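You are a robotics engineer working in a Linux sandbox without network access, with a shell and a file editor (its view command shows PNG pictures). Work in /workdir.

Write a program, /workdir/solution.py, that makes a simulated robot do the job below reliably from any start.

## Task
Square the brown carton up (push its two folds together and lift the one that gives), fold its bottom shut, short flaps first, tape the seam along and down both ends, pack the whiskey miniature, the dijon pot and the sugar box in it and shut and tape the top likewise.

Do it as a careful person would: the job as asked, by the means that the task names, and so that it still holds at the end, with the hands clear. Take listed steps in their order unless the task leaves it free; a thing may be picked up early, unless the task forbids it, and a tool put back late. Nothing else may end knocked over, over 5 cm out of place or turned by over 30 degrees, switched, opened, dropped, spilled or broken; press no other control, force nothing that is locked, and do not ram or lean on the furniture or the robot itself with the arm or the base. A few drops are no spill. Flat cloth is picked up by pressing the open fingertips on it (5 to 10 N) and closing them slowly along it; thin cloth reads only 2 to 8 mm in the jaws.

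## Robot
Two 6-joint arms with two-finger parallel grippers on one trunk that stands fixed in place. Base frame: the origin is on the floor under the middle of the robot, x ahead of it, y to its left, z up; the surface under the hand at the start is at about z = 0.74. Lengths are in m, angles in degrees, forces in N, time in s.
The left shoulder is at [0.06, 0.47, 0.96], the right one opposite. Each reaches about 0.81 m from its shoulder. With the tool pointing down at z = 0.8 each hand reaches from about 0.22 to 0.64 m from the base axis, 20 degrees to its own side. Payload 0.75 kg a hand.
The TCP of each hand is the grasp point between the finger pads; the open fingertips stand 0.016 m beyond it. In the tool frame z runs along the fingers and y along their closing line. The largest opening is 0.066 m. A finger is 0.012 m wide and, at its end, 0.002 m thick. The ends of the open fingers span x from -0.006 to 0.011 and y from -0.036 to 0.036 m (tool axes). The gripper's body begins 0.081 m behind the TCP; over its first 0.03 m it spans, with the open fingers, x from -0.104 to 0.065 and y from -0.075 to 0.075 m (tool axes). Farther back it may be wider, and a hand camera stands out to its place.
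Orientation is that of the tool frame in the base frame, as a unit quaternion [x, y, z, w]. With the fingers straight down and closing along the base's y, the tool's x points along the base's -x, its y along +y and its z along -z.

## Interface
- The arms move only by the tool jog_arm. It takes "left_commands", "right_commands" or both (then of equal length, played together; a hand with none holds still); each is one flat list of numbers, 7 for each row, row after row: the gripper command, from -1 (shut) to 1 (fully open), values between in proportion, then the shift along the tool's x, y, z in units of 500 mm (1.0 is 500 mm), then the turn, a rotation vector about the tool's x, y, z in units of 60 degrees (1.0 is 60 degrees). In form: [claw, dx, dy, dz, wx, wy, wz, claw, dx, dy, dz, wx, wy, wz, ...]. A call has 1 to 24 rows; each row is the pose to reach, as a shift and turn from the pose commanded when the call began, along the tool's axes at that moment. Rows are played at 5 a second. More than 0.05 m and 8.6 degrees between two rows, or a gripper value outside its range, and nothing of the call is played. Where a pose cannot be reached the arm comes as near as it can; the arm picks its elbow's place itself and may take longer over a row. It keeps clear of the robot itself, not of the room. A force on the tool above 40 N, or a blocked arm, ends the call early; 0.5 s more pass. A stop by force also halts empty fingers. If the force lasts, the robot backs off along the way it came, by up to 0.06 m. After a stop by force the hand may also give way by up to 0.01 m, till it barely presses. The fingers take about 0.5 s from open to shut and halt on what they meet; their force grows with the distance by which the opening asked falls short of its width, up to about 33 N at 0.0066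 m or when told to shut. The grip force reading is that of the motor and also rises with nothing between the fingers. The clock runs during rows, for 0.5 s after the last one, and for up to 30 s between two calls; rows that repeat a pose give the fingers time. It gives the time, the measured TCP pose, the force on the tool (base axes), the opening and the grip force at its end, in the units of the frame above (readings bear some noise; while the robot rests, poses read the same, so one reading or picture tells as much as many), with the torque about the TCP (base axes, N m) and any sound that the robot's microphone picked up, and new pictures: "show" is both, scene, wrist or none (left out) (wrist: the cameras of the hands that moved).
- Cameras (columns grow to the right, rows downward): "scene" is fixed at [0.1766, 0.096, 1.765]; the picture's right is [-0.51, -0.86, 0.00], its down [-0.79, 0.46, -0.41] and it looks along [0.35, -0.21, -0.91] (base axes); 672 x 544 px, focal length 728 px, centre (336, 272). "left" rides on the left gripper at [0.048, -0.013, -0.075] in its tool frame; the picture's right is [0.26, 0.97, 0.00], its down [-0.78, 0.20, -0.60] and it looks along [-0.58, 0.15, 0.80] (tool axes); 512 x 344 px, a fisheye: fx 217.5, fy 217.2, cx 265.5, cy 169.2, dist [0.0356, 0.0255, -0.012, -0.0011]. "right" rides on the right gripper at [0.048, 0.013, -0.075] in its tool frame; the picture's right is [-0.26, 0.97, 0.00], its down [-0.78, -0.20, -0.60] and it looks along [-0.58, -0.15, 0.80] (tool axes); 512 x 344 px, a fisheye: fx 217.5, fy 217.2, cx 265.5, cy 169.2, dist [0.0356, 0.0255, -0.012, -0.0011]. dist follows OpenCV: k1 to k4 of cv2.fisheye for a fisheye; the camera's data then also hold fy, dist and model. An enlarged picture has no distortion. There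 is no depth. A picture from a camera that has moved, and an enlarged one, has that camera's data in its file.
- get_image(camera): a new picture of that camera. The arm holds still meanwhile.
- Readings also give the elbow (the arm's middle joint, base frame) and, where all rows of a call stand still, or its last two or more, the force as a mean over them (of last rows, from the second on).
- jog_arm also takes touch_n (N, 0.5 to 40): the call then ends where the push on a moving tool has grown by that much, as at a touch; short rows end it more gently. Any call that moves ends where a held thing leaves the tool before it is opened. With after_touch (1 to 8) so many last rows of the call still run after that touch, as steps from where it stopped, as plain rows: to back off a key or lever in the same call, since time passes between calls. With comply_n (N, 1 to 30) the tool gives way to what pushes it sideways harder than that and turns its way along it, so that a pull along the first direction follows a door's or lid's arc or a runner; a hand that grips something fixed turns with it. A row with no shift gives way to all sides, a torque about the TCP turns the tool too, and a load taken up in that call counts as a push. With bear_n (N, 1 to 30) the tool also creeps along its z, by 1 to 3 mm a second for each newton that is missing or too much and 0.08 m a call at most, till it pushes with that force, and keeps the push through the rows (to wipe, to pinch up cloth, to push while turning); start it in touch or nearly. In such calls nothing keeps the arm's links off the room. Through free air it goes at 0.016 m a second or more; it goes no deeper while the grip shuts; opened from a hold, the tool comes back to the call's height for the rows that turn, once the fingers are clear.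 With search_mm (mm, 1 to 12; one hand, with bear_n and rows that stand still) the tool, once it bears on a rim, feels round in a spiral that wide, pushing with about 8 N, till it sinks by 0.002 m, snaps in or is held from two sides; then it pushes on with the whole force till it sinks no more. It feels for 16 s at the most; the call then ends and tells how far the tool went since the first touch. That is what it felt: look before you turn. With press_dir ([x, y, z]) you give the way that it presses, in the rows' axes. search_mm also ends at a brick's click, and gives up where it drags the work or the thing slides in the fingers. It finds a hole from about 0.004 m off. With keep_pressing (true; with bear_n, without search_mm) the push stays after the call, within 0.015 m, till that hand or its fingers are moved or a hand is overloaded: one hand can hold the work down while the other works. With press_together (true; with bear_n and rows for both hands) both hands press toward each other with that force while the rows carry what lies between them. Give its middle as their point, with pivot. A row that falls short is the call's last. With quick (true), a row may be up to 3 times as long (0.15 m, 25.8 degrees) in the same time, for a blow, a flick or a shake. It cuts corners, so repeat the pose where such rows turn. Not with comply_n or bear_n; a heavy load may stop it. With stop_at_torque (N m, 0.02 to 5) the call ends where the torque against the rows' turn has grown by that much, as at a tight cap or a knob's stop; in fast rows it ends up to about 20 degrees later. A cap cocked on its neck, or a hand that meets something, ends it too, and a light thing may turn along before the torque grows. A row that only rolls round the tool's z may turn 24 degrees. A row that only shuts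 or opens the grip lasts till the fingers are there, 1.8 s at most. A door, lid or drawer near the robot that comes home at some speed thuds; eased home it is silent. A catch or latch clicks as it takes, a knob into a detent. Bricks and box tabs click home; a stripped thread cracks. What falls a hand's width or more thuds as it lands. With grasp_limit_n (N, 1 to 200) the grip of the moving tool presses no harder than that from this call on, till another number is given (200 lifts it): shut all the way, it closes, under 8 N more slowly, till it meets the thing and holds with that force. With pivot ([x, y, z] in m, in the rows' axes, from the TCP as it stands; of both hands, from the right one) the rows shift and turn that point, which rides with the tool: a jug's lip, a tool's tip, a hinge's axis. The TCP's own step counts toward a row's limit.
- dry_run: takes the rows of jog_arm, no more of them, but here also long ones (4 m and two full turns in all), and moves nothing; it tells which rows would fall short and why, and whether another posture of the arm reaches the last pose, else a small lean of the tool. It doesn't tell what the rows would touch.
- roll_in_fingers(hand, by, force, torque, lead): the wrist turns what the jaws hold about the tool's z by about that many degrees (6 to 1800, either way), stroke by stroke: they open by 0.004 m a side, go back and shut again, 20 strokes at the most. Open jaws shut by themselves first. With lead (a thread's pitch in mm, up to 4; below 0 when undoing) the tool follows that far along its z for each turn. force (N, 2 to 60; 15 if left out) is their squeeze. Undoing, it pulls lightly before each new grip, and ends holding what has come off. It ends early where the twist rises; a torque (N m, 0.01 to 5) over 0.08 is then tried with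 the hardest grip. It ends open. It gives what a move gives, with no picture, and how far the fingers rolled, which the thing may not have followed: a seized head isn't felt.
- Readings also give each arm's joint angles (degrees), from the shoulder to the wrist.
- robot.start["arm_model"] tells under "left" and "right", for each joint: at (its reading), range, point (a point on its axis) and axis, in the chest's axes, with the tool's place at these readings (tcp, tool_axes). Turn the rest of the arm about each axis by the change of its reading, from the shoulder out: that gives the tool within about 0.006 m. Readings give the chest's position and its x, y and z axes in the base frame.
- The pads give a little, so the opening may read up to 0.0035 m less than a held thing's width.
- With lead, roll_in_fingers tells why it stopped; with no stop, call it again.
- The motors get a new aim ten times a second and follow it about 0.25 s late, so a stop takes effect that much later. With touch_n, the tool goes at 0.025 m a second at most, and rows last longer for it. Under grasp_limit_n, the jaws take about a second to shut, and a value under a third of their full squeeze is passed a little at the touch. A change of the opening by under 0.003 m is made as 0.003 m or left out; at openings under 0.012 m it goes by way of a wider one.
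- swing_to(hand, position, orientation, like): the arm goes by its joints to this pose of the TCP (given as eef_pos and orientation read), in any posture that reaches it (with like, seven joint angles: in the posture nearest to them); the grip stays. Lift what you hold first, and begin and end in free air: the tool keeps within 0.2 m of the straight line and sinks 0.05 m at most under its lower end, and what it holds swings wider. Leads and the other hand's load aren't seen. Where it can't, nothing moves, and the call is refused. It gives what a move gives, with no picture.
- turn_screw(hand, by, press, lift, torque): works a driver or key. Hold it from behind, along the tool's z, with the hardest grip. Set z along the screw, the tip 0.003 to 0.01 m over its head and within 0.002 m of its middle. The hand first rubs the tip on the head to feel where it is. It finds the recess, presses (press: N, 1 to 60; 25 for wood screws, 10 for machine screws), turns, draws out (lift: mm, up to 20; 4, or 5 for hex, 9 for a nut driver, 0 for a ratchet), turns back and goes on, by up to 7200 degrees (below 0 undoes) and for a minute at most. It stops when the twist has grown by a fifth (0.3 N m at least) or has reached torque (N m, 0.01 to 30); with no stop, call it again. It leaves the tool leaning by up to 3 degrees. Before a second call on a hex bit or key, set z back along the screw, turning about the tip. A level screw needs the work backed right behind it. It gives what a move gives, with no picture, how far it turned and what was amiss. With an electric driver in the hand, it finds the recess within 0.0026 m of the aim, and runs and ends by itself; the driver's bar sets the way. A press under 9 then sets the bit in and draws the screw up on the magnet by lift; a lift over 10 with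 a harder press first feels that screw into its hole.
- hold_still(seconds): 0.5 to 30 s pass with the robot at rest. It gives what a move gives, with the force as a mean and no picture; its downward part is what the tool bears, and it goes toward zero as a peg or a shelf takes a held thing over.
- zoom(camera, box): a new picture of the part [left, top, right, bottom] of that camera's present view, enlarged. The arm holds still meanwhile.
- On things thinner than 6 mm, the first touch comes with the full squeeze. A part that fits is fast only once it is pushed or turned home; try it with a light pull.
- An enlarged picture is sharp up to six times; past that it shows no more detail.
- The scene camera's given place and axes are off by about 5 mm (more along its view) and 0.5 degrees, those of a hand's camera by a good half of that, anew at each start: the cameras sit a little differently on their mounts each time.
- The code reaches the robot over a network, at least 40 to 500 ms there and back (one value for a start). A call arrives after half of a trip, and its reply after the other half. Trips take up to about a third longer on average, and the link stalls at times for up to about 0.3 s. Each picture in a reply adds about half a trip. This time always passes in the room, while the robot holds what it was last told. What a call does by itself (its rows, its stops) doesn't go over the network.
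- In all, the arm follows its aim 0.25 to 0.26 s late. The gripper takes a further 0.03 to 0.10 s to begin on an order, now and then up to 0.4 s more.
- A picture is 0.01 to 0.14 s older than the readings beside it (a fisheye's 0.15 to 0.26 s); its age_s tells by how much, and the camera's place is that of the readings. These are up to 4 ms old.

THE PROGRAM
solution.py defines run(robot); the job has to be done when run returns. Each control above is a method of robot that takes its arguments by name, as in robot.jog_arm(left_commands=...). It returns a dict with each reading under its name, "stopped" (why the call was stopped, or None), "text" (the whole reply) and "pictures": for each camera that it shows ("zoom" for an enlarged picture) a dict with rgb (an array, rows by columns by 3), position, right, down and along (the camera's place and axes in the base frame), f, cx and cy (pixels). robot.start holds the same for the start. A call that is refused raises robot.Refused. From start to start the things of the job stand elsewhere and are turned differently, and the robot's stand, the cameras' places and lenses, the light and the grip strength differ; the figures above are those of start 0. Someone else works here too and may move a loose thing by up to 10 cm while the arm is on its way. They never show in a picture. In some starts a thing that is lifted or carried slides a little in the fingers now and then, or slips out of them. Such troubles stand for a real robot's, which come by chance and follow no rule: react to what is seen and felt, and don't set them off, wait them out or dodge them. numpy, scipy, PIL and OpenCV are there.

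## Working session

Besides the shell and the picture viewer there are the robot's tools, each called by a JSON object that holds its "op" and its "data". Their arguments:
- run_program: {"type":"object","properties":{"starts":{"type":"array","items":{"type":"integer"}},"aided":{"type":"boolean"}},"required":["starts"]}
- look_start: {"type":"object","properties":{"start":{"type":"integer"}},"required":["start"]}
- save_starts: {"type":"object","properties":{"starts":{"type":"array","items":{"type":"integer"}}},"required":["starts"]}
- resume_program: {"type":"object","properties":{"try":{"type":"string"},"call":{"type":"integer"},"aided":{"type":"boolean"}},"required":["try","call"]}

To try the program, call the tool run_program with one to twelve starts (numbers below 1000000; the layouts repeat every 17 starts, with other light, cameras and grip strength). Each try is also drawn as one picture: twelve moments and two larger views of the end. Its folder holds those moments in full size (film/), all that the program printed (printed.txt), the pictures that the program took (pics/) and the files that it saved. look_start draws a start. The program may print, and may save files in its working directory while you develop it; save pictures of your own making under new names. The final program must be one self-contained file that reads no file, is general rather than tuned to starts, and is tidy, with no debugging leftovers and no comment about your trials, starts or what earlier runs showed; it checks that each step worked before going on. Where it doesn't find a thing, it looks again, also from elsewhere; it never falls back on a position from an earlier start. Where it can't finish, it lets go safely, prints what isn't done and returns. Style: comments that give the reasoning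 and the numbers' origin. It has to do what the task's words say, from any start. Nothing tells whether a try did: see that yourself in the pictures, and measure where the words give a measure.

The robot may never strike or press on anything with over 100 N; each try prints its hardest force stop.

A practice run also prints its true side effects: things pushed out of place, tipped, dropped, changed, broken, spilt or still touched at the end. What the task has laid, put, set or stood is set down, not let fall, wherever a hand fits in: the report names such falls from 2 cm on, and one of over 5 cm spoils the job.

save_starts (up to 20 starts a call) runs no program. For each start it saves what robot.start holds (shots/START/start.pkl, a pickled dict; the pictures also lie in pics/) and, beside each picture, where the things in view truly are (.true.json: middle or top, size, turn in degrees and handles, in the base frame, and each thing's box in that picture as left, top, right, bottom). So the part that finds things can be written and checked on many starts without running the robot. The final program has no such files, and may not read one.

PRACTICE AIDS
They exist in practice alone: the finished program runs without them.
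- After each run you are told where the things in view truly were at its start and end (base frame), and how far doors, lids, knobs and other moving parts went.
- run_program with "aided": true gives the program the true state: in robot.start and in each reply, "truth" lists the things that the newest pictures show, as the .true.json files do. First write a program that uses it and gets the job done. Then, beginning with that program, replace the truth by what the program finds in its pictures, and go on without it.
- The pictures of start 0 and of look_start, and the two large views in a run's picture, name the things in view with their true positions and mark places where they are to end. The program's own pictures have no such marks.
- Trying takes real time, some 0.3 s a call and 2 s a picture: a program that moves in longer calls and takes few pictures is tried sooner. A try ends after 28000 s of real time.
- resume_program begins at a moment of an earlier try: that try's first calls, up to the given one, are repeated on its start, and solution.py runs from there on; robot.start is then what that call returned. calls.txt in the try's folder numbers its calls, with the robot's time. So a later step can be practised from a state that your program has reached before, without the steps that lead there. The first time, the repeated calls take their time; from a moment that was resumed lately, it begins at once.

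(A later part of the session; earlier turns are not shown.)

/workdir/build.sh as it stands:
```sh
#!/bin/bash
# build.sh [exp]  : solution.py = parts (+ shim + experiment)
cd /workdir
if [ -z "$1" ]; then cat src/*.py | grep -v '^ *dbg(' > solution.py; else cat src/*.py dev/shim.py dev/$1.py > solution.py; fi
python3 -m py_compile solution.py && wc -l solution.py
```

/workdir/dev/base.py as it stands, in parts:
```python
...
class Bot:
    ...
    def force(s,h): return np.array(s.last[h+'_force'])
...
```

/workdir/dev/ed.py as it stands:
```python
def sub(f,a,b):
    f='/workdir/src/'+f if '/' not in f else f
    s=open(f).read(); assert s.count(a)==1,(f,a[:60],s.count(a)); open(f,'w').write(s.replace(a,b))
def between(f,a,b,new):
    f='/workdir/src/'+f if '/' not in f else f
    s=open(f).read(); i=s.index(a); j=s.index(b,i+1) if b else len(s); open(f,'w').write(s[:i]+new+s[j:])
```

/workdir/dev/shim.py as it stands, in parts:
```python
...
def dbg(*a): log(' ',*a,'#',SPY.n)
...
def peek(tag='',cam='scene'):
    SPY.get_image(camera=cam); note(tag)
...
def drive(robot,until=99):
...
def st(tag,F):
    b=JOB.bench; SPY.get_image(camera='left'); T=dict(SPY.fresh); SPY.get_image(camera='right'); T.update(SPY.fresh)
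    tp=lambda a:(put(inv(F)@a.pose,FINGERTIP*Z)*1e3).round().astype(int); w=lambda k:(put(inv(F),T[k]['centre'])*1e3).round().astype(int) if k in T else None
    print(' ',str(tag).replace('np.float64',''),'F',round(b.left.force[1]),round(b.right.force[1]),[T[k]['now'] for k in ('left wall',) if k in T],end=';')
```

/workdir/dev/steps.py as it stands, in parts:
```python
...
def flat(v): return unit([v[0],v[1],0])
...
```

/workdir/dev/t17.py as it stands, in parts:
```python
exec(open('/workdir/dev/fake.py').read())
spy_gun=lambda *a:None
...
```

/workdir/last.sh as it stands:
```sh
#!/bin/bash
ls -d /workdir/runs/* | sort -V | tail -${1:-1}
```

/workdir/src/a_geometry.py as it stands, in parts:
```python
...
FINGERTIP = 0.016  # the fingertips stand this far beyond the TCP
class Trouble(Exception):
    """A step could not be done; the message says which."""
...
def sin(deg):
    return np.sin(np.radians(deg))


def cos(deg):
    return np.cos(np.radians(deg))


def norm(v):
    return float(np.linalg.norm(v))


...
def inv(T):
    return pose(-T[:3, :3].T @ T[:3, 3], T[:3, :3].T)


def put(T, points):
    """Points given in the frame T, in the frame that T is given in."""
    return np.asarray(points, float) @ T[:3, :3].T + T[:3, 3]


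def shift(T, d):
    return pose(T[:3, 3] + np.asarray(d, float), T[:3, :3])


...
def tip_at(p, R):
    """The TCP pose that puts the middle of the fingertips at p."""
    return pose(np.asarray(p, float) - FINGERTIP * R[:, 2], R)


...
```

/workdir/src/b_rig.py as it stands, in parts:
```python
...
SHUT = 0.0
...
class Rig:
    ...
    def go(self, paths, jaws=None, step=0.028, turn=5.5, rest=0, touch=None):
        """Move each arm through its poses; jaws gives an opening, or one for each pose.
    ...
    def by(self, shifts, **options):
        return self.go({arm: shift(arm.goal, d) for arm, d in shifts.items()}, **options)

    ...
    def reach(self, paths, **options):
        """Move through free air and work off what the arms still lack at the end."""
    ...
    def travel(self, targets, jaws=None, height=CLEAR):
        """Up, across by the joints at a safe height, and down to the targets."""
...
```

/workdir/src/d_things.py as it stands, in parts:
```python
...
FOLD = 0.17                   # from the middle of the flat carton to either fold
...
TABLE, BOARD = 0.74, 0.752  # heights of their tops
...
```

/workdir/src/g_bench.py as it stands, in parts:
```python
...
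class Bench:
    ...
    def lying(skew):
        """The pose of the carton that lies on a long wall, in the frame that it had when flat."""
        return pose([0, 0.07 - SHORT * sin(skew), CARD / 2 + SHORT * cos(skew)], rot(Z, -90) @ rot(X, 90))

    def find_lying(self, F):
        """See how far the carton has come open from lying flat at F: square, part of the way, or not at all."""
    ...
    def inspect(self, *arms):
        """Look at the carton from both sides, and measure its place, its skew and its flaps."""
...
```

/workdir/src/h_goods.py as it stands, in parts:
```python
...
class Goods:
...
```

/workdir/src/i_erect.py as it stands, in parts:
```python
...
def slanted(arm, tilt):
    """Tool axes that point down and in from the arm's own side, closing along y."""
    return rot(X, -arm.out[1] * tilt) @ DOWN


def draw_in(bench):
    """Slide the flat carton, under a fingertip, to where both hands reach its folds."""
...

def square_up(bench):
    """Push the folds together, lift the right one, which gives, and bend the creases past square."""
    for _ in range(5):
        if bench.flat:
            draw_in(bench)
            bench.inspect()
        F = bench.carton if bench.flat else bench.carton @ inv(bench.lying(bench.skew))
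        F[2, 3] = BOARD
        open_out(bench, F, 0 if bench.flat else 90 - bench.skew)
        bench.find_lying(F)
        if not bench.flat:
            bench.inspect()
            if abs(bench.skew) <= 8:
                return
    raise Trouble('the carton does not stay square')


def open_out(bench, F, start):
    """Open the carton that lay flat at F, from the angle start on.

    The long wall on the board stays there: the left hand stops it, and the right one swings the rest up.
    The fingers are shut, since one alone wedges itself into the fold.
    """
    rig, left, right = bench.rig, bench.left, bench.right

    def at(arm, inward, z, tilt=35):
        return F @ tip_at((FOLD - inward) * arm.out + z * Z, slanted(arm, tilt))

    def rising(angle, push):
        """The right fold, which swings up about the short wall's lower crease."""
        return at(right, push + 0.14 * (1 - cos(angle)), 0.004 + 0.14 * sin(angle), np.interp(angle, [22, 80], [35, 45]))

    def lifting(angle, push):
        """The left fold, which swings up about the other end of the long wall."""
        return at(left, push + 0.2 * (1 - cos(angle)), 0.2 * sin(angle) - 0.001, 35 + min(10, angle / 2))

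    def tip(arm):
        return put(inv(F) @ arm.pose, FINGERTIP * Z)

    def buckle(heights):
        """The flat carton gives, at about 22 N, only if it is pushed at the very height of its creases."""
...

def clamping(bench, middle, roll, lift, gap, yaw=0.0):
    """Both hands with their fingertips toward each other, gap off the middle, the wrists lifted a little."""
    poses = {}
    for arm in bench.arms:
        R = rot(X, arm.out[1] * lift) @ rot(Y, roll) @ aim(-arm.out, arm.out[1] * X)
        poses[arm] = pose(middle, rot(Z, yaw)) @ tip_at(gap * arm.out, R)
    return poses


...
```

```bash
cd /workdir && cat > /tmp/e1.py <<'EOF'
import sys; sys.path.insert(0,'/workdir/dev')
from ed import *
between('i_erect.py','def square_up(bench):','def clamping(','''def square_up(bench):
    """Push the folds together, lift the right one, which gives, and bend the creases past square."""
    # The flat carton gives only if the right fold is pushed just over its crease, which lies 8.4 mm up.
    for height in (0.0094, 0.0102, 0.0086, 0.0094, 0.011, 0.0078, 0.009, 0.0098):
        if bench.flat:
            draw_in(bench)
            bench.inspect()
        opener = Opener(bench)
        try:
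            if opener.buckle(height) if bench.flat else opener.take_up():
                opener.swing()
        except Trouble as why:
            print(f'Squaring up again: {why}')
        opener.let_go()
        bench.find_lying(opener.flat)
        if not bench.flat:
            bench.inspect()
            if abs(bench.skew) <= 8:
                return
    raise Trouble('the carton does not stay square')


class Opener:
    """Opens the carton between both hands. The fingers are shut, since one alone wedges itself into a fold.

    The long wall on the board stays there: the left hand stops it, and the right one swings the rest up.
    """

    PUSH = 0.011  # the arms are soft: aiming this far into both folds presses with about 15 N

    def __init__(self, bench):
        self.rig, self.left, self.right = bench.rig, bench.left, bench.right
        self.flat = bench.carton if bench.flat else bench.carton @ inv(bench.lying(bench.skew))  # its frame when flat
        self.flat[2, 3] = BOARD
        self.angle = 0 if bench.flat else 90 - bench.skew
        self.zero = dict.fromkeys(bench.arms, 0.0)  # where each hand feels the board

    def at(self, arm, inward, z, tilt=35):
        return self.flat @ tip_at((FOLD - inward) * arm.out + (z + self.zero[arm]) * Z, slanted(arm, tilt))

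    def tip(self, arm):
        return put(inv(self.flat) @ arm.pose, FINGERTIP * Z) - self.zero[arm] * Z

    def rising(self, angle, push):
        """The right fold, which swings up about the short wall's lower crease, 0.14 m from it."""
        return self.at(self.right, push + 0.14 * (1 - cos(angle)), 0.005 + 0.14 * sin(angle),
                       np.interp(angle, [22, 80], [35, 45]))

    def lifting(self, angle, push):
        """The left fold, which swings up about the other end of the long wall, 0.2 m from it."""
        return self.at(self.left, push + 0.2 * (1 - cos(angle)), 0.2 * sin(angle), 35 + min(10, angle / 2))

    def take_up(self):
        """Bring the shut fingertips beside both folds."""
        ready = {self.left: self.lifting(0, -0.016), self.right: self.rising(self.angle, -0.016)}
        self.rig.travel({arm: shift(T, 0.03 * Z) for arm, T in ready.items()}, dict.fromkeys(ready, SHUT),
                        Goods.LOW + 0.15 * sin(self.angle))
        self.rig.reach({arm: shift(T, 0.002 * Z) for arm, T in ready.items()})
        return True

    def buckle(self, height):
        """Start the flat carton opening; False if it does not give."""
        rig, left, right = self.rig, self.left, self.right
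        self.take_up()
        # A millimetre matters here, so both hands feel for the board. A tip's corner is 1 mm under its middle.
        rig.go({arm: self.at(arm, -0.016, -0.008) for arm in rig.arms}, step=0.004, rest=1)
        self.zero = {arm: self.tip(arm)[2] - 0.0011 for arm in rig.arms}
        rig.go({arm: self.at(arm, -0.016, 0.02) for arm in rig.arms}, step=0.008)
        # A moving hand does not keep its height, so the right one stands still and the carton is pushed onto it.
        aim_at = height + 0.004
        rig.go({left: self.at(left, -0.009, -0.001), right: self.at(right, -0.006, aim_at)}, step=0.004)
        for _ in range(8):
            lacking = height - self.tip(right)[2]
            if abs(lacking) < 0.0004:
                break
            aim_at += 0.7 * lacking
            rig.go({right: self.at(right, -0.006, aim_at)}, step=0.002)
        dbg('set', [round(z * 1e3, 1) for z in self.zero.values()], [round(self.tip(a)[2] * 1e3, 1) for a in rig.arms])
        self.flat = shift(self.flat, -0.008 * self.flat[:3, 1])
        rig.go({left: self.at(left, 0.008, -0.001)}, step=0.004)
        across = norm(self.tip(left) - self.tip(right))
        dbg('touch', [round(self.tip(a)[2] * 1e3, 1) for a in rig.arms], round(left.force[1]), round(right.force[1]))
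        for self.angle in (9, 14, 19, 24, 29):
            rig.go({left: self.lifting(0, self.PUSH), right: self.rising(self.angle, self.PUSH)}, step=0.004)
            dbg('lift', self.angle, round((norm(self.tip(left) - self.tip(right)) - across) * 1e3, 1), left.force.round(), right.force.round())
            # It gives at about 15 N; much more would only drive the tips into the folds.
            if -right.force[1] > 23:
                break
        # Open by that much, it is 10 mm shorter from fold to fold; fingers that slipped off feel nothing.
        if norm(self.tip(left) - self.tip(right)) < across - 0.007 and 5 < norm(right.force) and self.angle == 29:
            return True
        rig.go({left: self.at(left, 0.004, 0.001), right: self.at(right, 0.004, height)}, step=0.004)
        return False

    def swing(self):
        rig, left, right, push = self.rig, self.left, self.right, self.PUSH
        angles = [a for a in (20, 35, 50, 65, 80) if a >= min(self.angle, 80)]
        rig.go({left: self.lifting(0, push), right: [self.rising(a, push) for a in angles]}, step=0.008)
        dbg('up', left.force.round(), right.force.round())
        # The creases spring back by 45 degrees, so the carton is folded on by that much the other way.
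        angles = (10, 25, 35, 42, 44)
        rig.go({left: [self.lifting(a, push + 0.003) for a in angles],
                right: [self.rising(min(88, 80 + a / 3), push + 0.003) for a in angles]}, step=0.008)
        dbg('over', left.force.round(), right.force.round(), peek('over', 'left'))
        rig.go({left: [self.lifting(a, push) for a in (40, 30, 20, 10)]}, step=0.008)
        rig.go({left: self.lifting(2, push - 0.005), right: self.rising(84, push - 0.01)}, step=0.008)

    def let_go(self):
        self.rig.by({arm: 0.02 * arm.out + 0.002 * Z for arm in self.rig.arms}, step=0.006)
        self.rig.by({arm: 0.02 * arm.out + 0.02 * Z for arm in self.rig.arms}, step=0.008)
        dbg(peek('let go', 'right'))


''')
EOF
python3 /tmp/e1.py && cat > dev/exp.py <<'EOF'
def run(robot):
    drive(robot,3)
EOF
./build.sh exp && sed -n 1,80p src/h_goods.py
```

```text
2257 solution.py


# ---------------------------------------------------------------------------
# The goods: the left hand sets them aside, and later packs them
# ---------------------------------------------------------------------------

class Goods:
    # In front of the left shoulder, beyond the hands that turn the carton, and far enough apart for the fingers.
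    ASIDE = [(0.31, 0.46), (0.43, 0.46), (0.55, 0.46)]
    LOW = 0.87  # a hand above this height passes over the goods
    HIGH = 0.96  # and above this one, what it carries passes over the carton
    # In the carton: x, y, and how the hand is turned and tilted there. The goods are 11 mm or more from each
    # other and the walls, and out of the far flap's swing. The tilt shortens the reach to the farthest place.
    SLOTS = {'sugar box': (-0.002, 0.031, -90, 0), 'whiskey miniature': (-0.002, -0.035, -90, -20),
             'dijon pot': (-0.062, 0.0, 0, 0)}

    def __init__(self, bench):
        self.bench, self.rig, self.sight, self.arm = bench, bench.rig, bench.sight, bench.left
        self.at = {}  # where each was last seen or put

    def spot(self, name, pic, near):
        """The good's pose in a picture, or None; patches of its colour are tried from the nearest on."""
        good, edges = GOODS[name], Edges(pic)
        patches = [pixel for pixel, _ in blobs(pic, good.colour, BOARD + 0.04, 0.00012)]
        patches.sort(key=lambda pixel: norm(on_plane(pic, pixel, BOARD + 0.04) - near))
        for pixel in patches[:3]:
            if norm(on_plane(pic, pixel, BOARD + 0.04) - near) < 0.4:
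                T, quality = fit_good(pic, edges, good, pixel, self.bench.board)
                if quality > 0.5:
                    return T
        return None

    def find(self, name, height=LOW):
        """Look from right above where the good should be; failing that, all over the left of the bench."""
        places = [self.at[name][:3, 3]] if name in self.at else []
        places += [np.array([x, y, BOARD + 0.04]) for y in (0.1, 0.35, -0.1) for x in (0.33, 0.52)]
        for place in places:
            for _ in range(3):
                away = level(place - self.arm.shoulder)
                view = self.arm.viewing(place, (height - 0.64) * Z - 0.05 * away, heading(away))
                self.rig.travel({self.arm: view}, {self.arm: OPEN}, height)
                T = self.spot(name, self.sight.picture('left'), place)
                if T is None:
                    break
                self.at[name] = T
                if norm((T[:3, 3] - place)[:2]) < 0.04:
                    return T
                place = T[:3, 3]
        raise Trouble(f'the {name} is not to be found')

    def clear(self, T, name, floor):
        """Can the open hand be at T: within reach, off the ground, the wall and the other goods?"""
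        fingers = [[x, s * y, z] for s in (1, -1) for x, y, z in ((0, 0.046, -0.01), (0, 0.056, -0.035), (0, 0.066, -0.06))]
        points = put(T, np.vstack([HULL, fingers, [[0, 0, -0.1], [0, 0, -0.15], [0, 0, -0.2]]]))
        beside = [(np.hypot(*(points - P[:3, 3])[:, :2].T) < 0.042) & (points[:, 2] < P[2, 3] + 0.06)
                  for other, P in self.at.items() if other != name]
        return (points[:, 2].min() > floor + 0.003 and points[:, 1].max() < 0.6 and not np.any(beside)
                and self.arm.easy(T, 0.6, 7) and self.arm.solve(self.hover(T)) is not None)

    @staticmethod
    def hover(T):
        """Where the hand waits with its fingertips just over the good."""
        return shift(T, 0.055 * Z - 0.015 * T[:3, 2])

    def grasps(self, name):
        """The ways to take a good, as (pose, width, cost). The hand tilts about its closing line only."""
        good, T = GOODS[name], self.at[name]
        R, middle = T[:3, :3], T[:3, 3]
        square, standing = good.size[0] != good.size[1], R[2, 2] > 0.8
        if square:
            # Across its narrow way the jaws have room to close on it askew, and turn it straight.
            lines = [(rot(Z, askew) @ R[:, k] * s, good.size[k], abs(askew)) for k in (0, 1) for s in (1, -1)
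                     for askew in (0, 10, -10, 20, -20)[:1 + 4 * k] if abs(R[2, k]) < 0.5]
        elif standing:
            lines = [(R @ rot(Z, a) @ X, good.size[0], 0) for a in range(0, 360, 20)]
        else:
            lines = [(s * level(np.cross(R[:, 2], Z)), good.size[0], 0) for s in (1, -1)]
        up = R[:, 2] if standing else Z
        point = middle + good.grip * up if standing else middle + 0.004 * Z
        floor = middle[2] - np.abs(R[2]) @ good.size / 2
```

```bash
cd /workdir && sed -n 80,206p src/h_goods.py
```

```text
        floor = middle[2] - np.abs(R[2]) @ good.size / 2
        tilts = [s * tilt for tilt in (0, 10, 20, 30, 40, 50, 55, 60, 70) for s in (1, -1)][1:]
        found = [(pose(point, aim(-up, line) @ rot(Y, tilt)), width, 1200 * width + 3 * askew)
                 for line, width, askew in lines for tilt in tilts]
        # A nearly straight arm is the last resort.
        return [(G, width, cost + 4000 * max(0, norm(self.arm.wrist(G)) - 0.565))
                for G, width, cost in found if self.clear(G, name, max(floor, TABLE))]

    def confirm(self, name):
        """A look from where the hand is: the good's pose if it is where it was taken to be, or None."""
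        pic = self.sight.picture('left')
        T, quality = fit_solid(pic, Edges(pic), GOODS[name].parts, self.at[name],
                               [0.004, 0.004, 0.002, 0.5, 0.5, 0.5], tries=2)
        dbg('confirm',name[:5],round(quality,2))
        return T if quality > 0.4 else None

    def carry(self, name, G, width, Q, height, descent=0.025):
        """Take a good at G and set it down at Q, feeling its way for the last of the descent.

        False if it has moved or slipped and has to be found again.
        """
        arm, rig, T = self.arm, self.rig, self.at[name]
        rig.travel({arm: self.hover(G)}, {arm: OPEN}, height)
        # A last look from close by, since someone may have moved it.
        now = self.confirm(name)
        if now is None:
            return False
        G = shift(G, (now - T)[:3, 3] * [1, 1, 0])
        rig.reach({arm: self.hover(G)})
        if rig.feel(arm, G, 12, 0.008) > 0.008:
            rig.go({arm: self.hover(G)})
            return False
        rig.grip({arm: SHUT})
        held = lambda: width - 0.008 < arm.opening < width + 0.005
        if not held():
            rig.grip({arm: OPEN})
            rig.go({arm: self.hover(G)})
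            return False
        arm.holding = name
        try:
            # It may have slid down in the fingers, but not by 30 mm: then it is on something, and goes back.
            for place, way in ((Q, descent), (G, 0.025)):
                rig.travel({arm: shift(place, way * Z)}, height=height)
                if not held():
                    raise Slipped(name)
                if rig.feel(arm, shift(place, -0.015 * Z), 5, 0.022) < 0.045:
                    break
        except Slipped:
            self.at[name] = pose([*arm.pose[:2, 3], BOARD + 0.04])
            return False
        finally:
            if not held():
                arm.holding = None
        arm.holding = None
        rig.grip({arm: min(OPEN, arm.opening + 0.012)})
        self.at[name] = arm.pose @ inv(G) @ now
        rig.go({arm: [shift(arm.goal, descent * Z), arm.above(arm.goal, height)]}, step=0.015)
        return place is Q

    def set_aside(self):
        """Stand the goods in a row on the left, the nearest first: the carton needs the room."""
        self.bench.rest()
        pic = self.sight.picture('scene')
        for name in GOODS:
            T = self.spot(name, pic, put(self.bench.board, [0, 0.35, 0.04]))
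            self.at[name] = self.find(name) if T is None else T
        order = sorted(GOODS, key=lambda name: norm(self.at[name][:3, 3] - self.arm.shoulder))
        for name, place in zip(order, self.ASIDE):
            self.stand(name, place)

    def stand(self, name, place, height=LOW):
        """Bring a good to a place on the table, upright."""
        good = GOODS[name]
        for _ in range(6):
            T = self.find(name, height)
            standing = T[2, 2] > 0.8
            if standing and norm(T[:2, 3] - place) < 0.03:
                return
            targets = [(0, pose([*place, TABLE + good.size[2] / 2], rot(Z, a))) for a in range(0, 360, 20)]
            if not standing:
                # If it cannot be stood up from where it lies, it is first laid down the right way round.
                lying = TABLE + np.abs(T[2, :3]) @ good.size / 2
                targets += [(200 + abs(a) / 2, pose([*place, lying], rot(Z, a + 90 - heading(T[:3, 2])) @ T[:3, :3]))
                            for a in range(-60, 61, 20)]
            plans = []
            for G, width, effort in self.grasps(name):
                for cost, target in targets:
                    Q = target @ inv(T) @ G
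                    tilts = np.degrees(np.arccos(np.clip([-G[2, 2], -Q[2, 2]], -1, 1)))
                    plans.append((cost + tilts.max() + tilts.sum() / 4 + effort + 0.1 * apart(G, Q)[1]
                                  + 0.1 * apart(G, self.arm.pose)[1], G, width, Q))
            plan = next((plan for plan in sorted(plans, key=lambda p: p[0]) if self.clear(plan[3], name, TABLE)), None)
            if plan is None:
                raise Trouble(f'the hand cannot get at the {name}')
            self.carry(name, *plan[1:], height)
        raise Trouble(f'the {name} could not be stood aside')

    def is_packed(self, T):
        x, y, z = put(inv(self.bench.carton), T[:3, 3])
        return abs(x) < LONG - 0.01 and abs(y) < SHORT - 0.01 and z < 0.01

    def pack(self):
        """Stand the goods in the carton, which is first brought near to the left hand."""
        bench = self.bench
        for name, (x, y, turn, tilt) in self.SLOTS.items():
            good, aside = GOODS[name], self.at[name][:2, 3]
            for _ in range(5):
                bring(bench, pose(bench.place(0.02, BOARD + ON_BOTTOM)))
                bench.rest(bench.right)
                T = self.find(name, self.HIGH)
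                if self.is_packed(T):
                    break
                # The hand takes it as it will hold it in the carton, a little high, for the rail to clear the flaps.
                slot = bench.carton @ pose([x, y, good.size[2] / 2 - HINGE_SHORT], rot(Z, turn) @ DOWN @ rot(Y, tilt))
                Q = shift(slot, (good.grip + 0.006) * Z)
                ways = [(cost + apart(G, Q)[1] / 4, G, width) for G, width, cost in self.grasps(name)
                        if width == min(good.size) and norm(G[2, :3] - Q[2, :3]) < 0.08]
                if T[2, 2] < 0.8 or not ways:
                    self.stand(name, aside, self.HIGH)
                    continue
                _, G, width = min(ways, key=lambda way: way[0])
                done = self.carry(name, shift(G, 0.006 * Z), width, Q, self.HIGH, descent=0.11) and self.confirm(name) is not None
                bench.inspect(self.arm)
                if done and self.is_packed(self.at[name]):
                    break
            else:
                raise Trouble(f'the {name} could not be packed')
```

{"op": "resume_program", "data": {"try": "099_start0", "call": 158, "aided": true}}

```text
start 0: the program ran to its end; ended at 361 s after 75 calls; force stops 0; side effects: none; picture: runs/105_start0/film.png
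truly, at the start (base frame, m): brown carton middle [0.475, -0.152, 0.754], turned -89.0 degrees; whiskey miniature middle [0.468, 0.252, 0.759], turned 3.0 degrees; brown carton inside top [0.431, -0.153, 0.825], turned -89.0 degrees; dijon pot middle [0.45, 0.055, 0.785], turned -140.0 degrees; sugar box middle [0.632, 0.076, 0.791], turned 144.0 degrees; brown carton left bottom flap middle [0.392, -0.124, 0.76], turned to 0.0 degrees (shut 90.0, open 0.0); brown carton front bottom flap middle [0.389, -0.154, 0.754], turned to 0.0 degrees (shut 90.0, open 0.0); brown carton back bottom flap middle [0.392, -0.294, 0.763], turned to 0.0 degrees (shut 90.0, open 0.0); brown carton left wall middle [0.474, -0.122, 0.76], turned to 2.0 degrees (shut 90.0, open 0.0); brown carton back wall middle [0.478, -0.292, 0.763], turned to 178.0 degrees (shut 90.0, open 0.0); grey packing board middle [0.502, -0.222, 0.746], turned -89.0 degrees; brown carton left top flap middle [0.557, -0.12, 0.76], turned to 0.0 degrees (shut 90.0, open 0.0); brown carton front top flap middle [0.561, -0.151, 0.754], turned to 0.0 degrees (shut 90.0, open 0.0)
truly, at the end (base frame, m): brown carton middle [0.423, -0.098, 0.754], turned -94.0 degrees; whiskey miniature middle [0.317, 0.456, 0.78], turned -10.0 degrees; dijon pot middle [0.434, 0.459, 0.773], turned -141.0 degrees; sugar box middle [0.552, 0.456, 0.779], turned 140.0 degrees; brown carton back wall middle [0.422, -0.113, 0.897], turned to 96.2 degrees (shut 90.0, open 0.0); brown carton back top flap middle [0.508, -0.119, 0.897], turned to 0.0 degrees (shut 90.0, open 0.0); brown carton back bottom flap middle [0.335, -0.107, 0.897], turned to 0.0 degrees (shut 90.0, open 0.0); brown carton right wall middle [0.415,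 -0.207, 0.825], turned to 83.8 degrees (shut 90.0, open 0.0); brown carton left wall middle [0.429, -0.004, 0.825], turned to 83.8 degrees (shut 90.0, open 0.0); brown carton left bottom flap middle [0.347, 0.002, 0.825], turned to 0.0 degrees (shut 90.0, open 0.0); brown carton right top flap middle [0.497, -0.213, 0.825], turned to -0.0 degrees (shut 90.0, open 0.0); brown carton right bottom flap middle [0.333, -0.201, 0.825], turned to -0.0 degrees (shut 90.0, open 0.0); brown carton left top flap middle [0.511, -0.01, 0.825], turned to 0.0 degrees (shut 90.0, open 0.0); grey packing board middle [0.502, -0.222, 0.746], turned -89.0 degrees; brown carton front bottom flap middle [0.337, -0.092, 0.754], turned to 0.1 degrees (shut 90.0, open 0.0); red tape gun middle [0.507, -0.536, 0.781], turned 1.0 degrees
truly, parts that move: brown carton left bottom flap turns from 90 (shut) to 0 (open) degrees: 0 at the start, 0 to 0 on the way, 0 at the end; brown carton front bottom flap turns from 90 (shut) to 0 (open) degrees: 0 at the start, 0 to 0.1 on the way, 0.1 at the end; brown carton back bottom flap turns from 90 (shut) to 0 (open) degrees: 0 at the start, 0 to 0 on the way, 0 at the end; brown carton left wall turns from 90 (shut) to 0 (open) degrees: 2 at the start, 2 to 135 on the way, 83.8 at the end; brown carton back wall turns from 90 (shut) to 0 (open) degrees: 178 at the start, 45 to 178 on the way, 96.2 at the end; brown carton left top flap turns from 90 (shut) to 0 (open) degrees: 0 at the start, 0 to 0 on the way, 0 at the end; brown carton front top flap turns from 90 (shut) to 0 (open) degrees: 0 at the start, 0 to 0.6 on the way, 0.6 at the end; brown carton back top flap turns from 90 (shut) to 0 (open) degrees: 0 at the start, 0 to 0 on the way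, 0 at the end
D2#233
```

{"op": "resume_program", "data": {"try": "099_start1", "call": 177, "aided": true}}

```text
start 1: the program ran to its end; ended at 450 s after 83 calls; force stops 0; side effects: none; picture: runs/106_start1/film.png
truly, at the start (base frame, m): whiskey miniature middle [0.373, 0.244, 0.792], turned -170.0 degrees; brown carton inside top [0.383, -0.081, 0.825], turned -79.0 degrees; dijon pot middle [0.385, 0.088, 0.785], turned -176.0 degrees; sugar box middle [0.597, 0.137, 0.791], turned -101.0 degrees; brown carton back bottom flap middle [0.369, -0.226, 0.763], turned to 0.0 degrees (shut 90.0, open 0.0); brown carton back wall middle [0.454, -0.21, 0.763], turned to 178.0 degrees (shut 90.0, open 0.0); brown carton front bottom flap middle [0.342, -0.089, 0.754], turned to 0.0 degrees (shut 90.0, open 0.0); grey packing board middle [0.447, -0.165, 0.746], turned -90.0 degrees; brown carton left bottom flap middle [0.34, -0.059, 0.76], turned to 0.0 degrees (shut 90.0, open 0.0); brown carton left wall middle [0.421, -0.043, 0.76], turned to 2.0 degrees (shut 90.0, open 0.0); brown carton back top flap middle [0.538, -0.194, 0.763], turned to 0.0 degrees (shut 90.0, open 0.0); brown carton front top flap middle [0.512, -0.056, 0.754], turned to 0.0 degrees (shut 90.0, open 0.0); brown carton left top flap middle [0.502, -0.028, 0.76], turned to 0.0 degrees (shut 90.0, open 0.0); red tape gun middle [0.446, -0.48, 0.781], turned 0.0 degrees; carton leaflet middle [0.762, -0.163, 0.873], turned -86.0 degrees
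truly, at the end (base frame, m): brown carton middle [0.396, -0.049, 0.754], turned -82.0 degrees; whiskey miniature middle [0.311, 0.461, 0.78], turned -170.0 degrees; dijon pot middle [0.426, 0.463, 0.773], turned -176.0 degrees; sugar box middle [0.554, 0.459, 0.779], turned -119.0 degrees; brown carton back wall middle [0.397, -0.061, 0.897], turned to 95.2 degrees (shut 90.0, open 0.0); brown carton back bottom flap middle [0.312, -0.072, 0.897], turned to 0.0 degrees (shut 90.0, open 0.0); brown carton back top flap middle [0.483, -0.05, 0.897], turned to 0.0 degrees (shut 90.0, open 0.0); brown carton left wall middle [0.383, 0.046, 0.826], turned to 84.8 degrees (shut 90.0, open 0.0); brown carton right wall middle [0.41, -0.156, 0.825], turned to 84.8 degrees (shut 90.0, open 0.0); brown carton right bottom flap middle [0.328, -0.167, 0.825], turned to -0.0 degrees (shut 90.0, open 0.0); brown carton left top flap middle [0.465, 0.057, 0.826], turned to 0.0 degrees (shut 90.0, open 0.0); brown carton left bottom flap middle [0.301, 0.035, 0.826], turned to 0.0 degrees (shut 90.0, open 0.0); brown carton right top flap middle [0.492, -0.145, 0.825], turned to -0.0 degrees (shut 90.0, open 0.0); grey packing board middle [0.447, -0.165, 0.746], turned -90.0 degrees; brown carton front bottom flap middle [0.31, -0.06, 0.754], turned to 0.2 degrees (shut 90.0, open 0.0); red tape gun middle [0.446, -0.48, 0.781], turned 0.0 degrees
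truly, parts that move: brown carton back bottom flap turns from 90 (shut) to 0 (open) degrees: 0 at the start, 0 to 0 on the way, 0 at the end; brown carton back wall turns from 90 (shut) to 0 (open) degrees: 178 at the start, 45 to 178 on the way, 95.2 at the end; brown carton front bottom flap turns from 90 (shut) to 0 (open) degrees: 0 at the start, 0 to 0.2 on the way, 0.2 at the end; brown carton left bottom flap turns from 90 (shut) to 0 (open) degrees: 0 at the start, 0 to 0 on the way, 0 at the end; brown carton left wall turns from 90 (shut) to 0 (open) degrees: 2 at the start, 2 to 135 on the way, 84.8 at the end; brown carton back top flap turns from 90 (shut) to 0 (open) degrees: 0 at the start, 0 to 0 on the way, 0 at the end; brown carton front top flap turns from 90 (shut) to 0 (open) degrees: 0 at the start, 0 to 0.4 on the way, 0.4 at the end; brown carton left top flap turns from 90 (shut) to 0 (open) degrees: 0 at the start, 0 to 0 on the way, 0 at the end
D2#260
```

```bash
cd /workdir && for d in $(./last.sh 2); do echo $d; cut -c1-220 $d/log.txt | sed 's/np.float64//g'; done
```

```text
/workdir/runs/105_start0
  inspect l0.68 r0.77 s0.78 skew 0 [0, 0, 0, 0] # 191  backB=0 backT=0 backW=178 frontB=0 frontT=0 leftB=0 leftT=0 leftW=2
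  set [(-2.3), (-0.6)] [(1.4), (9.4)] # 204
  touch [(1.6), (8.8)] 21 -9 # 205
  lift 9 -1.0 [-10.  22.  12.] [ -2. -14.  -6.] # 206
  lift 14 -2.7 [-10.  21.  12.] [ -2. -14.  -6.] # 207
  lift 19 -5.6 [-8. 20. 12.] [ -3. -13.  -4.] # 208
  lift 24 -8.3 [-6. 20. 10.] [ -1. -14.  -2.] # 209
  lift 29 -12.5 [-6. 19. 11.] [ -2. -12.  -2.] # 210
  up [-10.  19.   8.] [-12. -16.   4.] # 211
  over # 213 true [ 0.434 -0.082  0.894] yaw 86.0 err [ -10.  -32. -142.] -87.5 backB=0 backT=0 backW=45 frontB=0 frontT=1 leftB=0 leftT=0 leftW=135
  over [-13.  27.   1.] [ -8. -17.   3.] None # 213
  let go # 218 true [ 0.422 -0.106  0.825] yaw 86.1 err [  2.  -8. -73.] -87.5 backB=0 backT=0 backW=96 frontB=0 leftB=0 leftT=0 leftW=84 rightB=-0 rightT=-0 rightW=84
  None # 218
  inspect l0.68 r0.85 s0.79 skew 6 [0, 0, 3, 3] # 232 true [ 0.422 -0.106  0.825] yaw 86.1 err [-2.  2. -0.] 0.1 backB=0 backT=0 backW=96 frontB=0 leftB=0 leftT=0 leftW=84 rightB=-0 rightT=-0 rightW=84
D2#233 t=361 {}
/workdir/runs/106_start1
  inspect l0.71 r0.66 s0.78 skew 0 [0, 0, 0, 0] # 211  backB=0 backT=0 backW=178 frontB=0 frontT=0 leftB=0 leftT=0 leftW=2
  set [(-2.8), (0.8)] [(1.4), (9.5)] # 229
  touch [(1.1), (8.7)] 19 -10 # 230
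  lift 9 -1.7 [-11.  21.  14.] [  6. -13.  -6.] # 231
  lift 14 -3.4 [-7. 19. 13.] [  2. -12.  -5.] # 232
  lift 19 -5.8 [-9. 19. 13.] [ -1. -13.  -3.] # 233
  lift 24 -9.5 [-8. 20. 13.] [ -0. -12.  -3.] # 234
  lift 29 -13.6 [-7. 18. 12.] [  0. -12.  -2.] # 235
  up [-6. 13. 10.] [ -9. -14.   2.] # 236
  over # 238 true [ 0.402 -0.034  0.894] yaw -79.6 err [   4.  -33. -142.] -89.8 backB=0 backT=0 backW=45 frontB=0 frontT=0 leftB=0 leftT=0 leftW=135
  over [-8. 22. -5.] [ -4. -18.   6.] None # 238
  let go # 243 true [ 0.396 -0.055  0.825] yaw -82.4 err [  9. -12. -74.] -87.0 backB=0 backT=0 backW=95 frontT=0 leftB=0 leftT=0 leftW=85 rightB=-0 rightT=-0 rightW=85
  None # 243
  inspect l0.74 r0.75 s0.83 skew 4 [0, 0, 3, -6] # 259 true [ 0.396 -0.055  0.825] yaw -82.4 err [ 4. -1. -0.] -0.1 backB=0 backT=0 backW=95 frontB=0 leftB=0 leftT=0 leftW=85 rightB=-0 rightT=-0 rightW=85
D2#260 t=449 {}
```

```bash
cd /workdir && for s in 3 4 5; do echo == $s; sed 's/np.float64//g' runs/099_start$s/log.txt | sed -E 's/ (back|front|left|right)[BT]=-?[0-9]+//g' | cut -c1-150 | head -${N:-70} | grep -v confirm; done | head -120
```

```text
== 3
D0#70 t=111 {}
  [stop] 94 stopped in row 4 (left hand): the held thing left the tool; the commanded pose is now the measured one
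D1#187 t=298 {}
  inspect l0.77 r0.73 s0.84 skew 0 [0, 0, 0, 0] # 222  backW=178 leftW=2
  buckle 18 -5.6 19 # 240
  inspect l0.71 r0.82 s0.80 skew 5 [0, 0, 6, -6] # 257 true [ 0.41  -0.048  0.825] yaw 89.7 err [-1. -3.  0.] -0.5 backW=96 leftW=84 rightW=84
D2#258 t=425 {}
  inspect l0.77 r0.62 s0.79 skew 3 [0, 0, -3, 0] # 276 true [ 0.418 -0.037  0.873] yaw -88.6 err [-1. -3.  0.] -0.3 backW=93 leftW=87 rightW=87
D3#277 t=468 {}
  inspect l0.75 r0.70 s0.87 skew 1 [90, 84, 27, 0] # 297 true [ 0.42  -0.038  0.873] yaw -89.2 err [-1. -3.  0.] -0.1 backW=90 leftW=90 rightW=90
D4#298 t=504 {}
  inspect l0.84 r0.75 s0.84 skew 2 [90, 81, 0, 0] # 317 true [ 0.414 -0.06   0.873] yaw -1.1 err [-1. -3.  0.] -0.1 backW=93 leftW=87 rightW=87
D5#318 t=538 {}
  inspect l0.81 r0.82 s0.87 skew 2 [88, 88, 51, 51] # 337 true [ 0.406 -0.058  0.873] yaw -3.2 err [-1. -3.  0.] 1.7 backW=92 leftW=88
D6#338 t=571 {}
  gun 0.51 # 363
  inspect l0.67 r0.74 s0.67 skew 2 [88, 88, 84, 87] # 418 true [ 0.412 -0.056  0.873] yaw 1.1 err [-2. -4.  2.] 0.2 backW=93 leftW=87 rightW=87
  t 0.75 # 423
  t 0.91 # 423
  t 0.99 # 423
  t 1.01 # 423
  t 1.02 # 423
  t 0.94 # 423
  t 0.88 # 423
  t 0.81 # 423
  t 0.57 # 423
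  t 0.48 # 423
D7#424 t=760 {'rip': 12, 'snap': 2}
  inspect l0.80 r0.67 s0.86 skew -2 [0, 0, -3, 0] # 448 true [ 0.418 -0.061  0.804] yaw 1.1 err [-2. -3.  1.] -0.1 backW=93 leftW=87 rightW=87
D8#449 t=812 {'rip': 12, 'snap': 2}
  inspect l0.76 r0.78 s0.83 skew -2 [0, 0, -57, -57] # 465 true [ 0.417 -0.06   0.804] yaw 1.1 err [-1. -3.  1.] 0.0 backW=93 leftW=87 rightW=87
  inspect l0.78 r0.81 s0.84 skew -2 [0, -48, -57, -57] # 484 true [ 0.418 -0.053  0.804] yaw -1.1 err [-2. -4.  1.] -0.2 backW=93 leftW=87 rightW=87
D9#485 t=884 {'rip': 12, 'snap': 2}
  inspect l0.79 r0.81 s0.87 skew -2 [0, -48, -57, -57] # 505 true [0.416 0.023 0.804] yaw 1.7 err [-2. -3.  2.] -0.3 backW=93 leftW=87 rightW=87
  inspect l0.75 s0.87 skew -2 [0, -48, -57, -57] # 542 true [0.416 0.022 0.804] yaw 1.4 err [-2. -3.  2.] 0.1 backW=93 leftW=87 rightW=87
  inspect l0.77 s0.85 skew -3 [0, -48, -57, -57] # 582 true [0.416 0.022 0.804] yaw 1.4 err [-3. -3.  2.] 0.0 backW=93 leftW=87 rightW=87
  [stop] 605 stopped in row 6 (left hand): the held thing left the tool; the commanded pose is now the measured one
  inspect l0.77 s0.86 skew -3 [0, -48, -57, -57] # 611 true [0.416 0.022 0.804] yaw 1.4 err [-3. -3.  2.] 0.1 backW=93 leftW=87 rightW=87
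  inspect l0.73 s0.84 skew -3 [0, -48, -57, -57] # 650 true [0.416 0.022 0.804] yaw 1.4 err [-3. -3.  2.] 0.0 backW=93 leftW=87 rightW=87
D10#651 t=1174 {'rip': 12, 'snap': 2}
  inspect l0.74 r0.80 s0.80 skew -2 [0, -48, -57, -57] # 673 true [ 0.416 -0.06   0.804] yaw -2.0 err [-3. -3.  2.] -0.2 backW=93 leftW=87 rightW=87
  inspect r0.63 s0.62 skew -2 [39, 111, -57, -57] # 687 true [ 0.41  -0.062  0.804] yaw -2.2 err [-3. -2.  2.] -0.1 backW=93 leftW=87 rightW=87
  inspect r0.66 s0.61 skew -3 [90, 102, -57, -57] # 703 true [ 0.41  -0.064  0.804] yaw -2.8 err [-3. -2.  2.] -0.2 backW=93 leftW=87 rightW=87
  inspect l0.85 r0.77 s0.85 skew -3 [88, 88, 42, 45] # 733 true [ 0.412 -0.064  0.804] yaw 1.6 err [-3. -3.  1.] -3.3 backW=93 rightW=87
D11#734 t=1338 {'rip': 12, 'snap': 2}
  gun 0.5 # 761
  inspect l0.76 r0.91 s0.56 skew -3 [88, 88, 45, 45] # 807 true [ 0.415 -0.066  0.804] yaw -1.4 err [-3. -2.  1.] -0.1 backW=93 leftW=87 rightW=87
  [stop] 823 stopped in row 5 (right hand): the held thing left the tool; the commanded pose is now the measured one
TROUBLE the tape gun slipped out of the fingers Traceback (most recent call last):
  File "solution.py", line 2177, in drive
    try: step()
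         ~~~~^^
  File "solution.py", line 2067, in <lambda>
    ('taping the top', lambda: tape_seam(bench, self.gun)),
                               ~~~~~~~~~^^^^^^^^^^^^^^^^^
  File "solution.py", line 2034, in tape_seam
    gun.take()
    ~~~~~~~~^^
  File "solution.py", line 1876, in take
== 4
D0#75 t=125 {}
D1#180 t=295 {}
  inspect l0.74 r0.70 s0.83 skew 0 [0, 0, 0, 0] # 215  backW=178 leftW=2
  buckle 18 -6.7 20 # 231
  inspect l0.78 r0.83 s0.76 skew 5 [0, 0, 3, -6] # 254 true [0.405 0.011 0.825] yaw -89.4 err [ 4. -2.  0.] -0.6 backW=95 leftW=85 rightW=85
D2#255 t=437 {}
  inspect l0.80 r0.74 s0.81 skew 4 [0, 0, -3, 0] # 277 true [ 0.412 -0.039  0.873] yaw -88.0 err [ 3. -2.  0.] -0.2 backW=94 leftW=86 rightW=86
D3#278 t=486 {}
  inspect l0.71 r0.77 s0.77 skew 0 [90, 90, 27, 0] # 301 true [ 0.412 -0.04   0.873] yaw -89.2 err [ 4. -1.  1.] -0.1 backW=90 leftW=90 rightW=90
D4#302 t=528 {}
  inspect l0.83 r0.78 s0.78 skew 3 [90, 90, 0, 0] # 323 true [ 0.409 -0.063  0.873] yaw -4.0 err [ 3. -1.  1.] 2.4 backW=93 leftW=87
D5#324 t=566 {}
  inspect l0.79 r0.81 s0.81 skew 2 [88, 88, 51, 54] # 345 true [ 0.403 -0.062  0.873] yaw -4.8 err [ 3. -1.  1.] 2.3 backW=93 leftW=87
D6#346 t=603 {}
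  gun 0.54 # 372
  inspect l0.82 r0.66 s0.54 skew 2 [88, 88, 54, 51] # 420 true [ 0.404 -0.062  0.873] yaw -2.5 err [ 3. -1.  1.] -0.7 backW=92 leftW=88 rightW=88
  gun 0.55 # 450
  inspect l0.63 r0.68 s0.56 skew 2 [88, 88, 69, 90] # 492 true [ 0.41  -0.07   0.873] yaw -0.8 err [ 3. -1.  1.] -0.3 backW=93 leftW=87 rightW=87
  t 0.76 # 497
  t 0.93 # 497
  t 0.96 # 497
  t 1.01 # 497
  t 1.03 # 497
  t 1.03 # 497
  t 1.0 # 497
  t 0.99 # 497
  t 0.45 # 497
  t 0.32 # 497
D7#498 t=946 {'rip': 12, 'snap': 2}
  inspect l0.76 r0.72 s0.76 skew -2 [0, 0, 0, 0] # 524 true [ 0.408 -0.063  0.804] yaw 1.1 err [ 3. -1.  1.] -0.4 backW=93 leftW=87 rightW=87
D8#525 t=1003 {'rip': 12, 'snap': 2}
  inspect l0.76 r0.80 s0.75 skew -2 [0, 0, -54, -60] # 542 true [ 0.408 -0.063  0.804] yaw 1.1 err [ 3. -1.  2.] -0.5 backW=93 leftW=87 rightW=87
  inspect l0.77 r0.80 s0.78 skew -2 [0, -48, -54, -57] # 564 true [ 0.404 -0.059  0.804] yaw -0.6 err [ 3. -2.  2.] -0.2 backW=93 leftW=87 rightW=87
D9#565 t=1084 {'rip': 12, 'snap': 2}
  inspect l0.72 r0.78 s0.83 skew -2 [0, -45, -54, -57] # 585 true [0.412 0.019 0.804] yaw 0.6 err [ 3. -1.  3.] -0.3 backW=93 leftW=87 rightW=87
  inspect l0.69 s0.82 skew -2 [0, -45, -54, -57] # 622 true [0.412 0.018 0.804] yaw 0.6 err [ 2. -0.  3.] -0.4 backW=93 leftW=87 rightW=87
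  inspect l0.73 s0.82 skew -2 [0, -45, -54, -57] # 664 true [0.412 0.018 0.804] yaw 0.6 err [ 2. -0.  3.] -0.4 backW=93 leftW=87 rightW=87
  inspect l0.67 s0.83 skew -2 [0, -45, -54, -60] # 705 true [0.412 0.018 0.804] yaw 0.6 err [ 3. -1.  3.] -0.3 backW=93 leftW=87 rightW=87
D10#706 t=1354 {'rip': 12, 'snap': 2}
  inspect l0.72 r0.78 s0.79 skew -2 [0, -45, -54, -57] # 728 true [ 0.412 -0.062  0.804] yaw -2.0 err [ 2. -1.  2.] -0.4 backW=93 leftW=87 rightW=87
  inspect r0.64 s0.63 skew -2 [42, 114, -57, -57] # 744 true [ 0.406 -0.064  0.804] yaw -2.5 err [ 2. -1.  2.] 0.1 backW=93 leftW=87 rightW=87
  inspect r0.70 s0.62 skew -2 [90, 102, -57, -57] # 762 true [ 0.406 -0.066  0.804] yaw -2.5 err [ 2. -0.  2.] 0.2 backW=93 leftW=87 rightW=87
  inspect l0.84 r0.82 s0.80 skew -2 [88, 88, 45, 42] # 793 true [ 0.406 -0.063  0.804] yaw 1.6 err [ 3. -1.  1.] -3.0 backW=93 rightW=87
D11#794 t=1533 {'rip': 12, 'snap': 2}
  gun 0.57 # 823
  inspect l0.63 r0.68 s0.56 skew -2 [88, 88, 72, 90] # 869 true [ 0.408 -0.062  0.804] yaw -0.3 err [ 2. -0.  2.] -0.7 backW=92 leftW=88 rightW=88
  t 0.84 # 876
  t 0.98 # 876
  t 1.0 # 876
  t 1.06 # 876
  t 1.03 # 876
  t 0.97 # 876
  t 0.93 # 876
  t 0.92 # 876
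  t 0.36 # 876
  t 0.32 # 876
D12#877 t=1715 {'rip': 25, 'snap': 5}
D13#882 t=1725 {'rip': 25, 'snap': 5}
== 5
```

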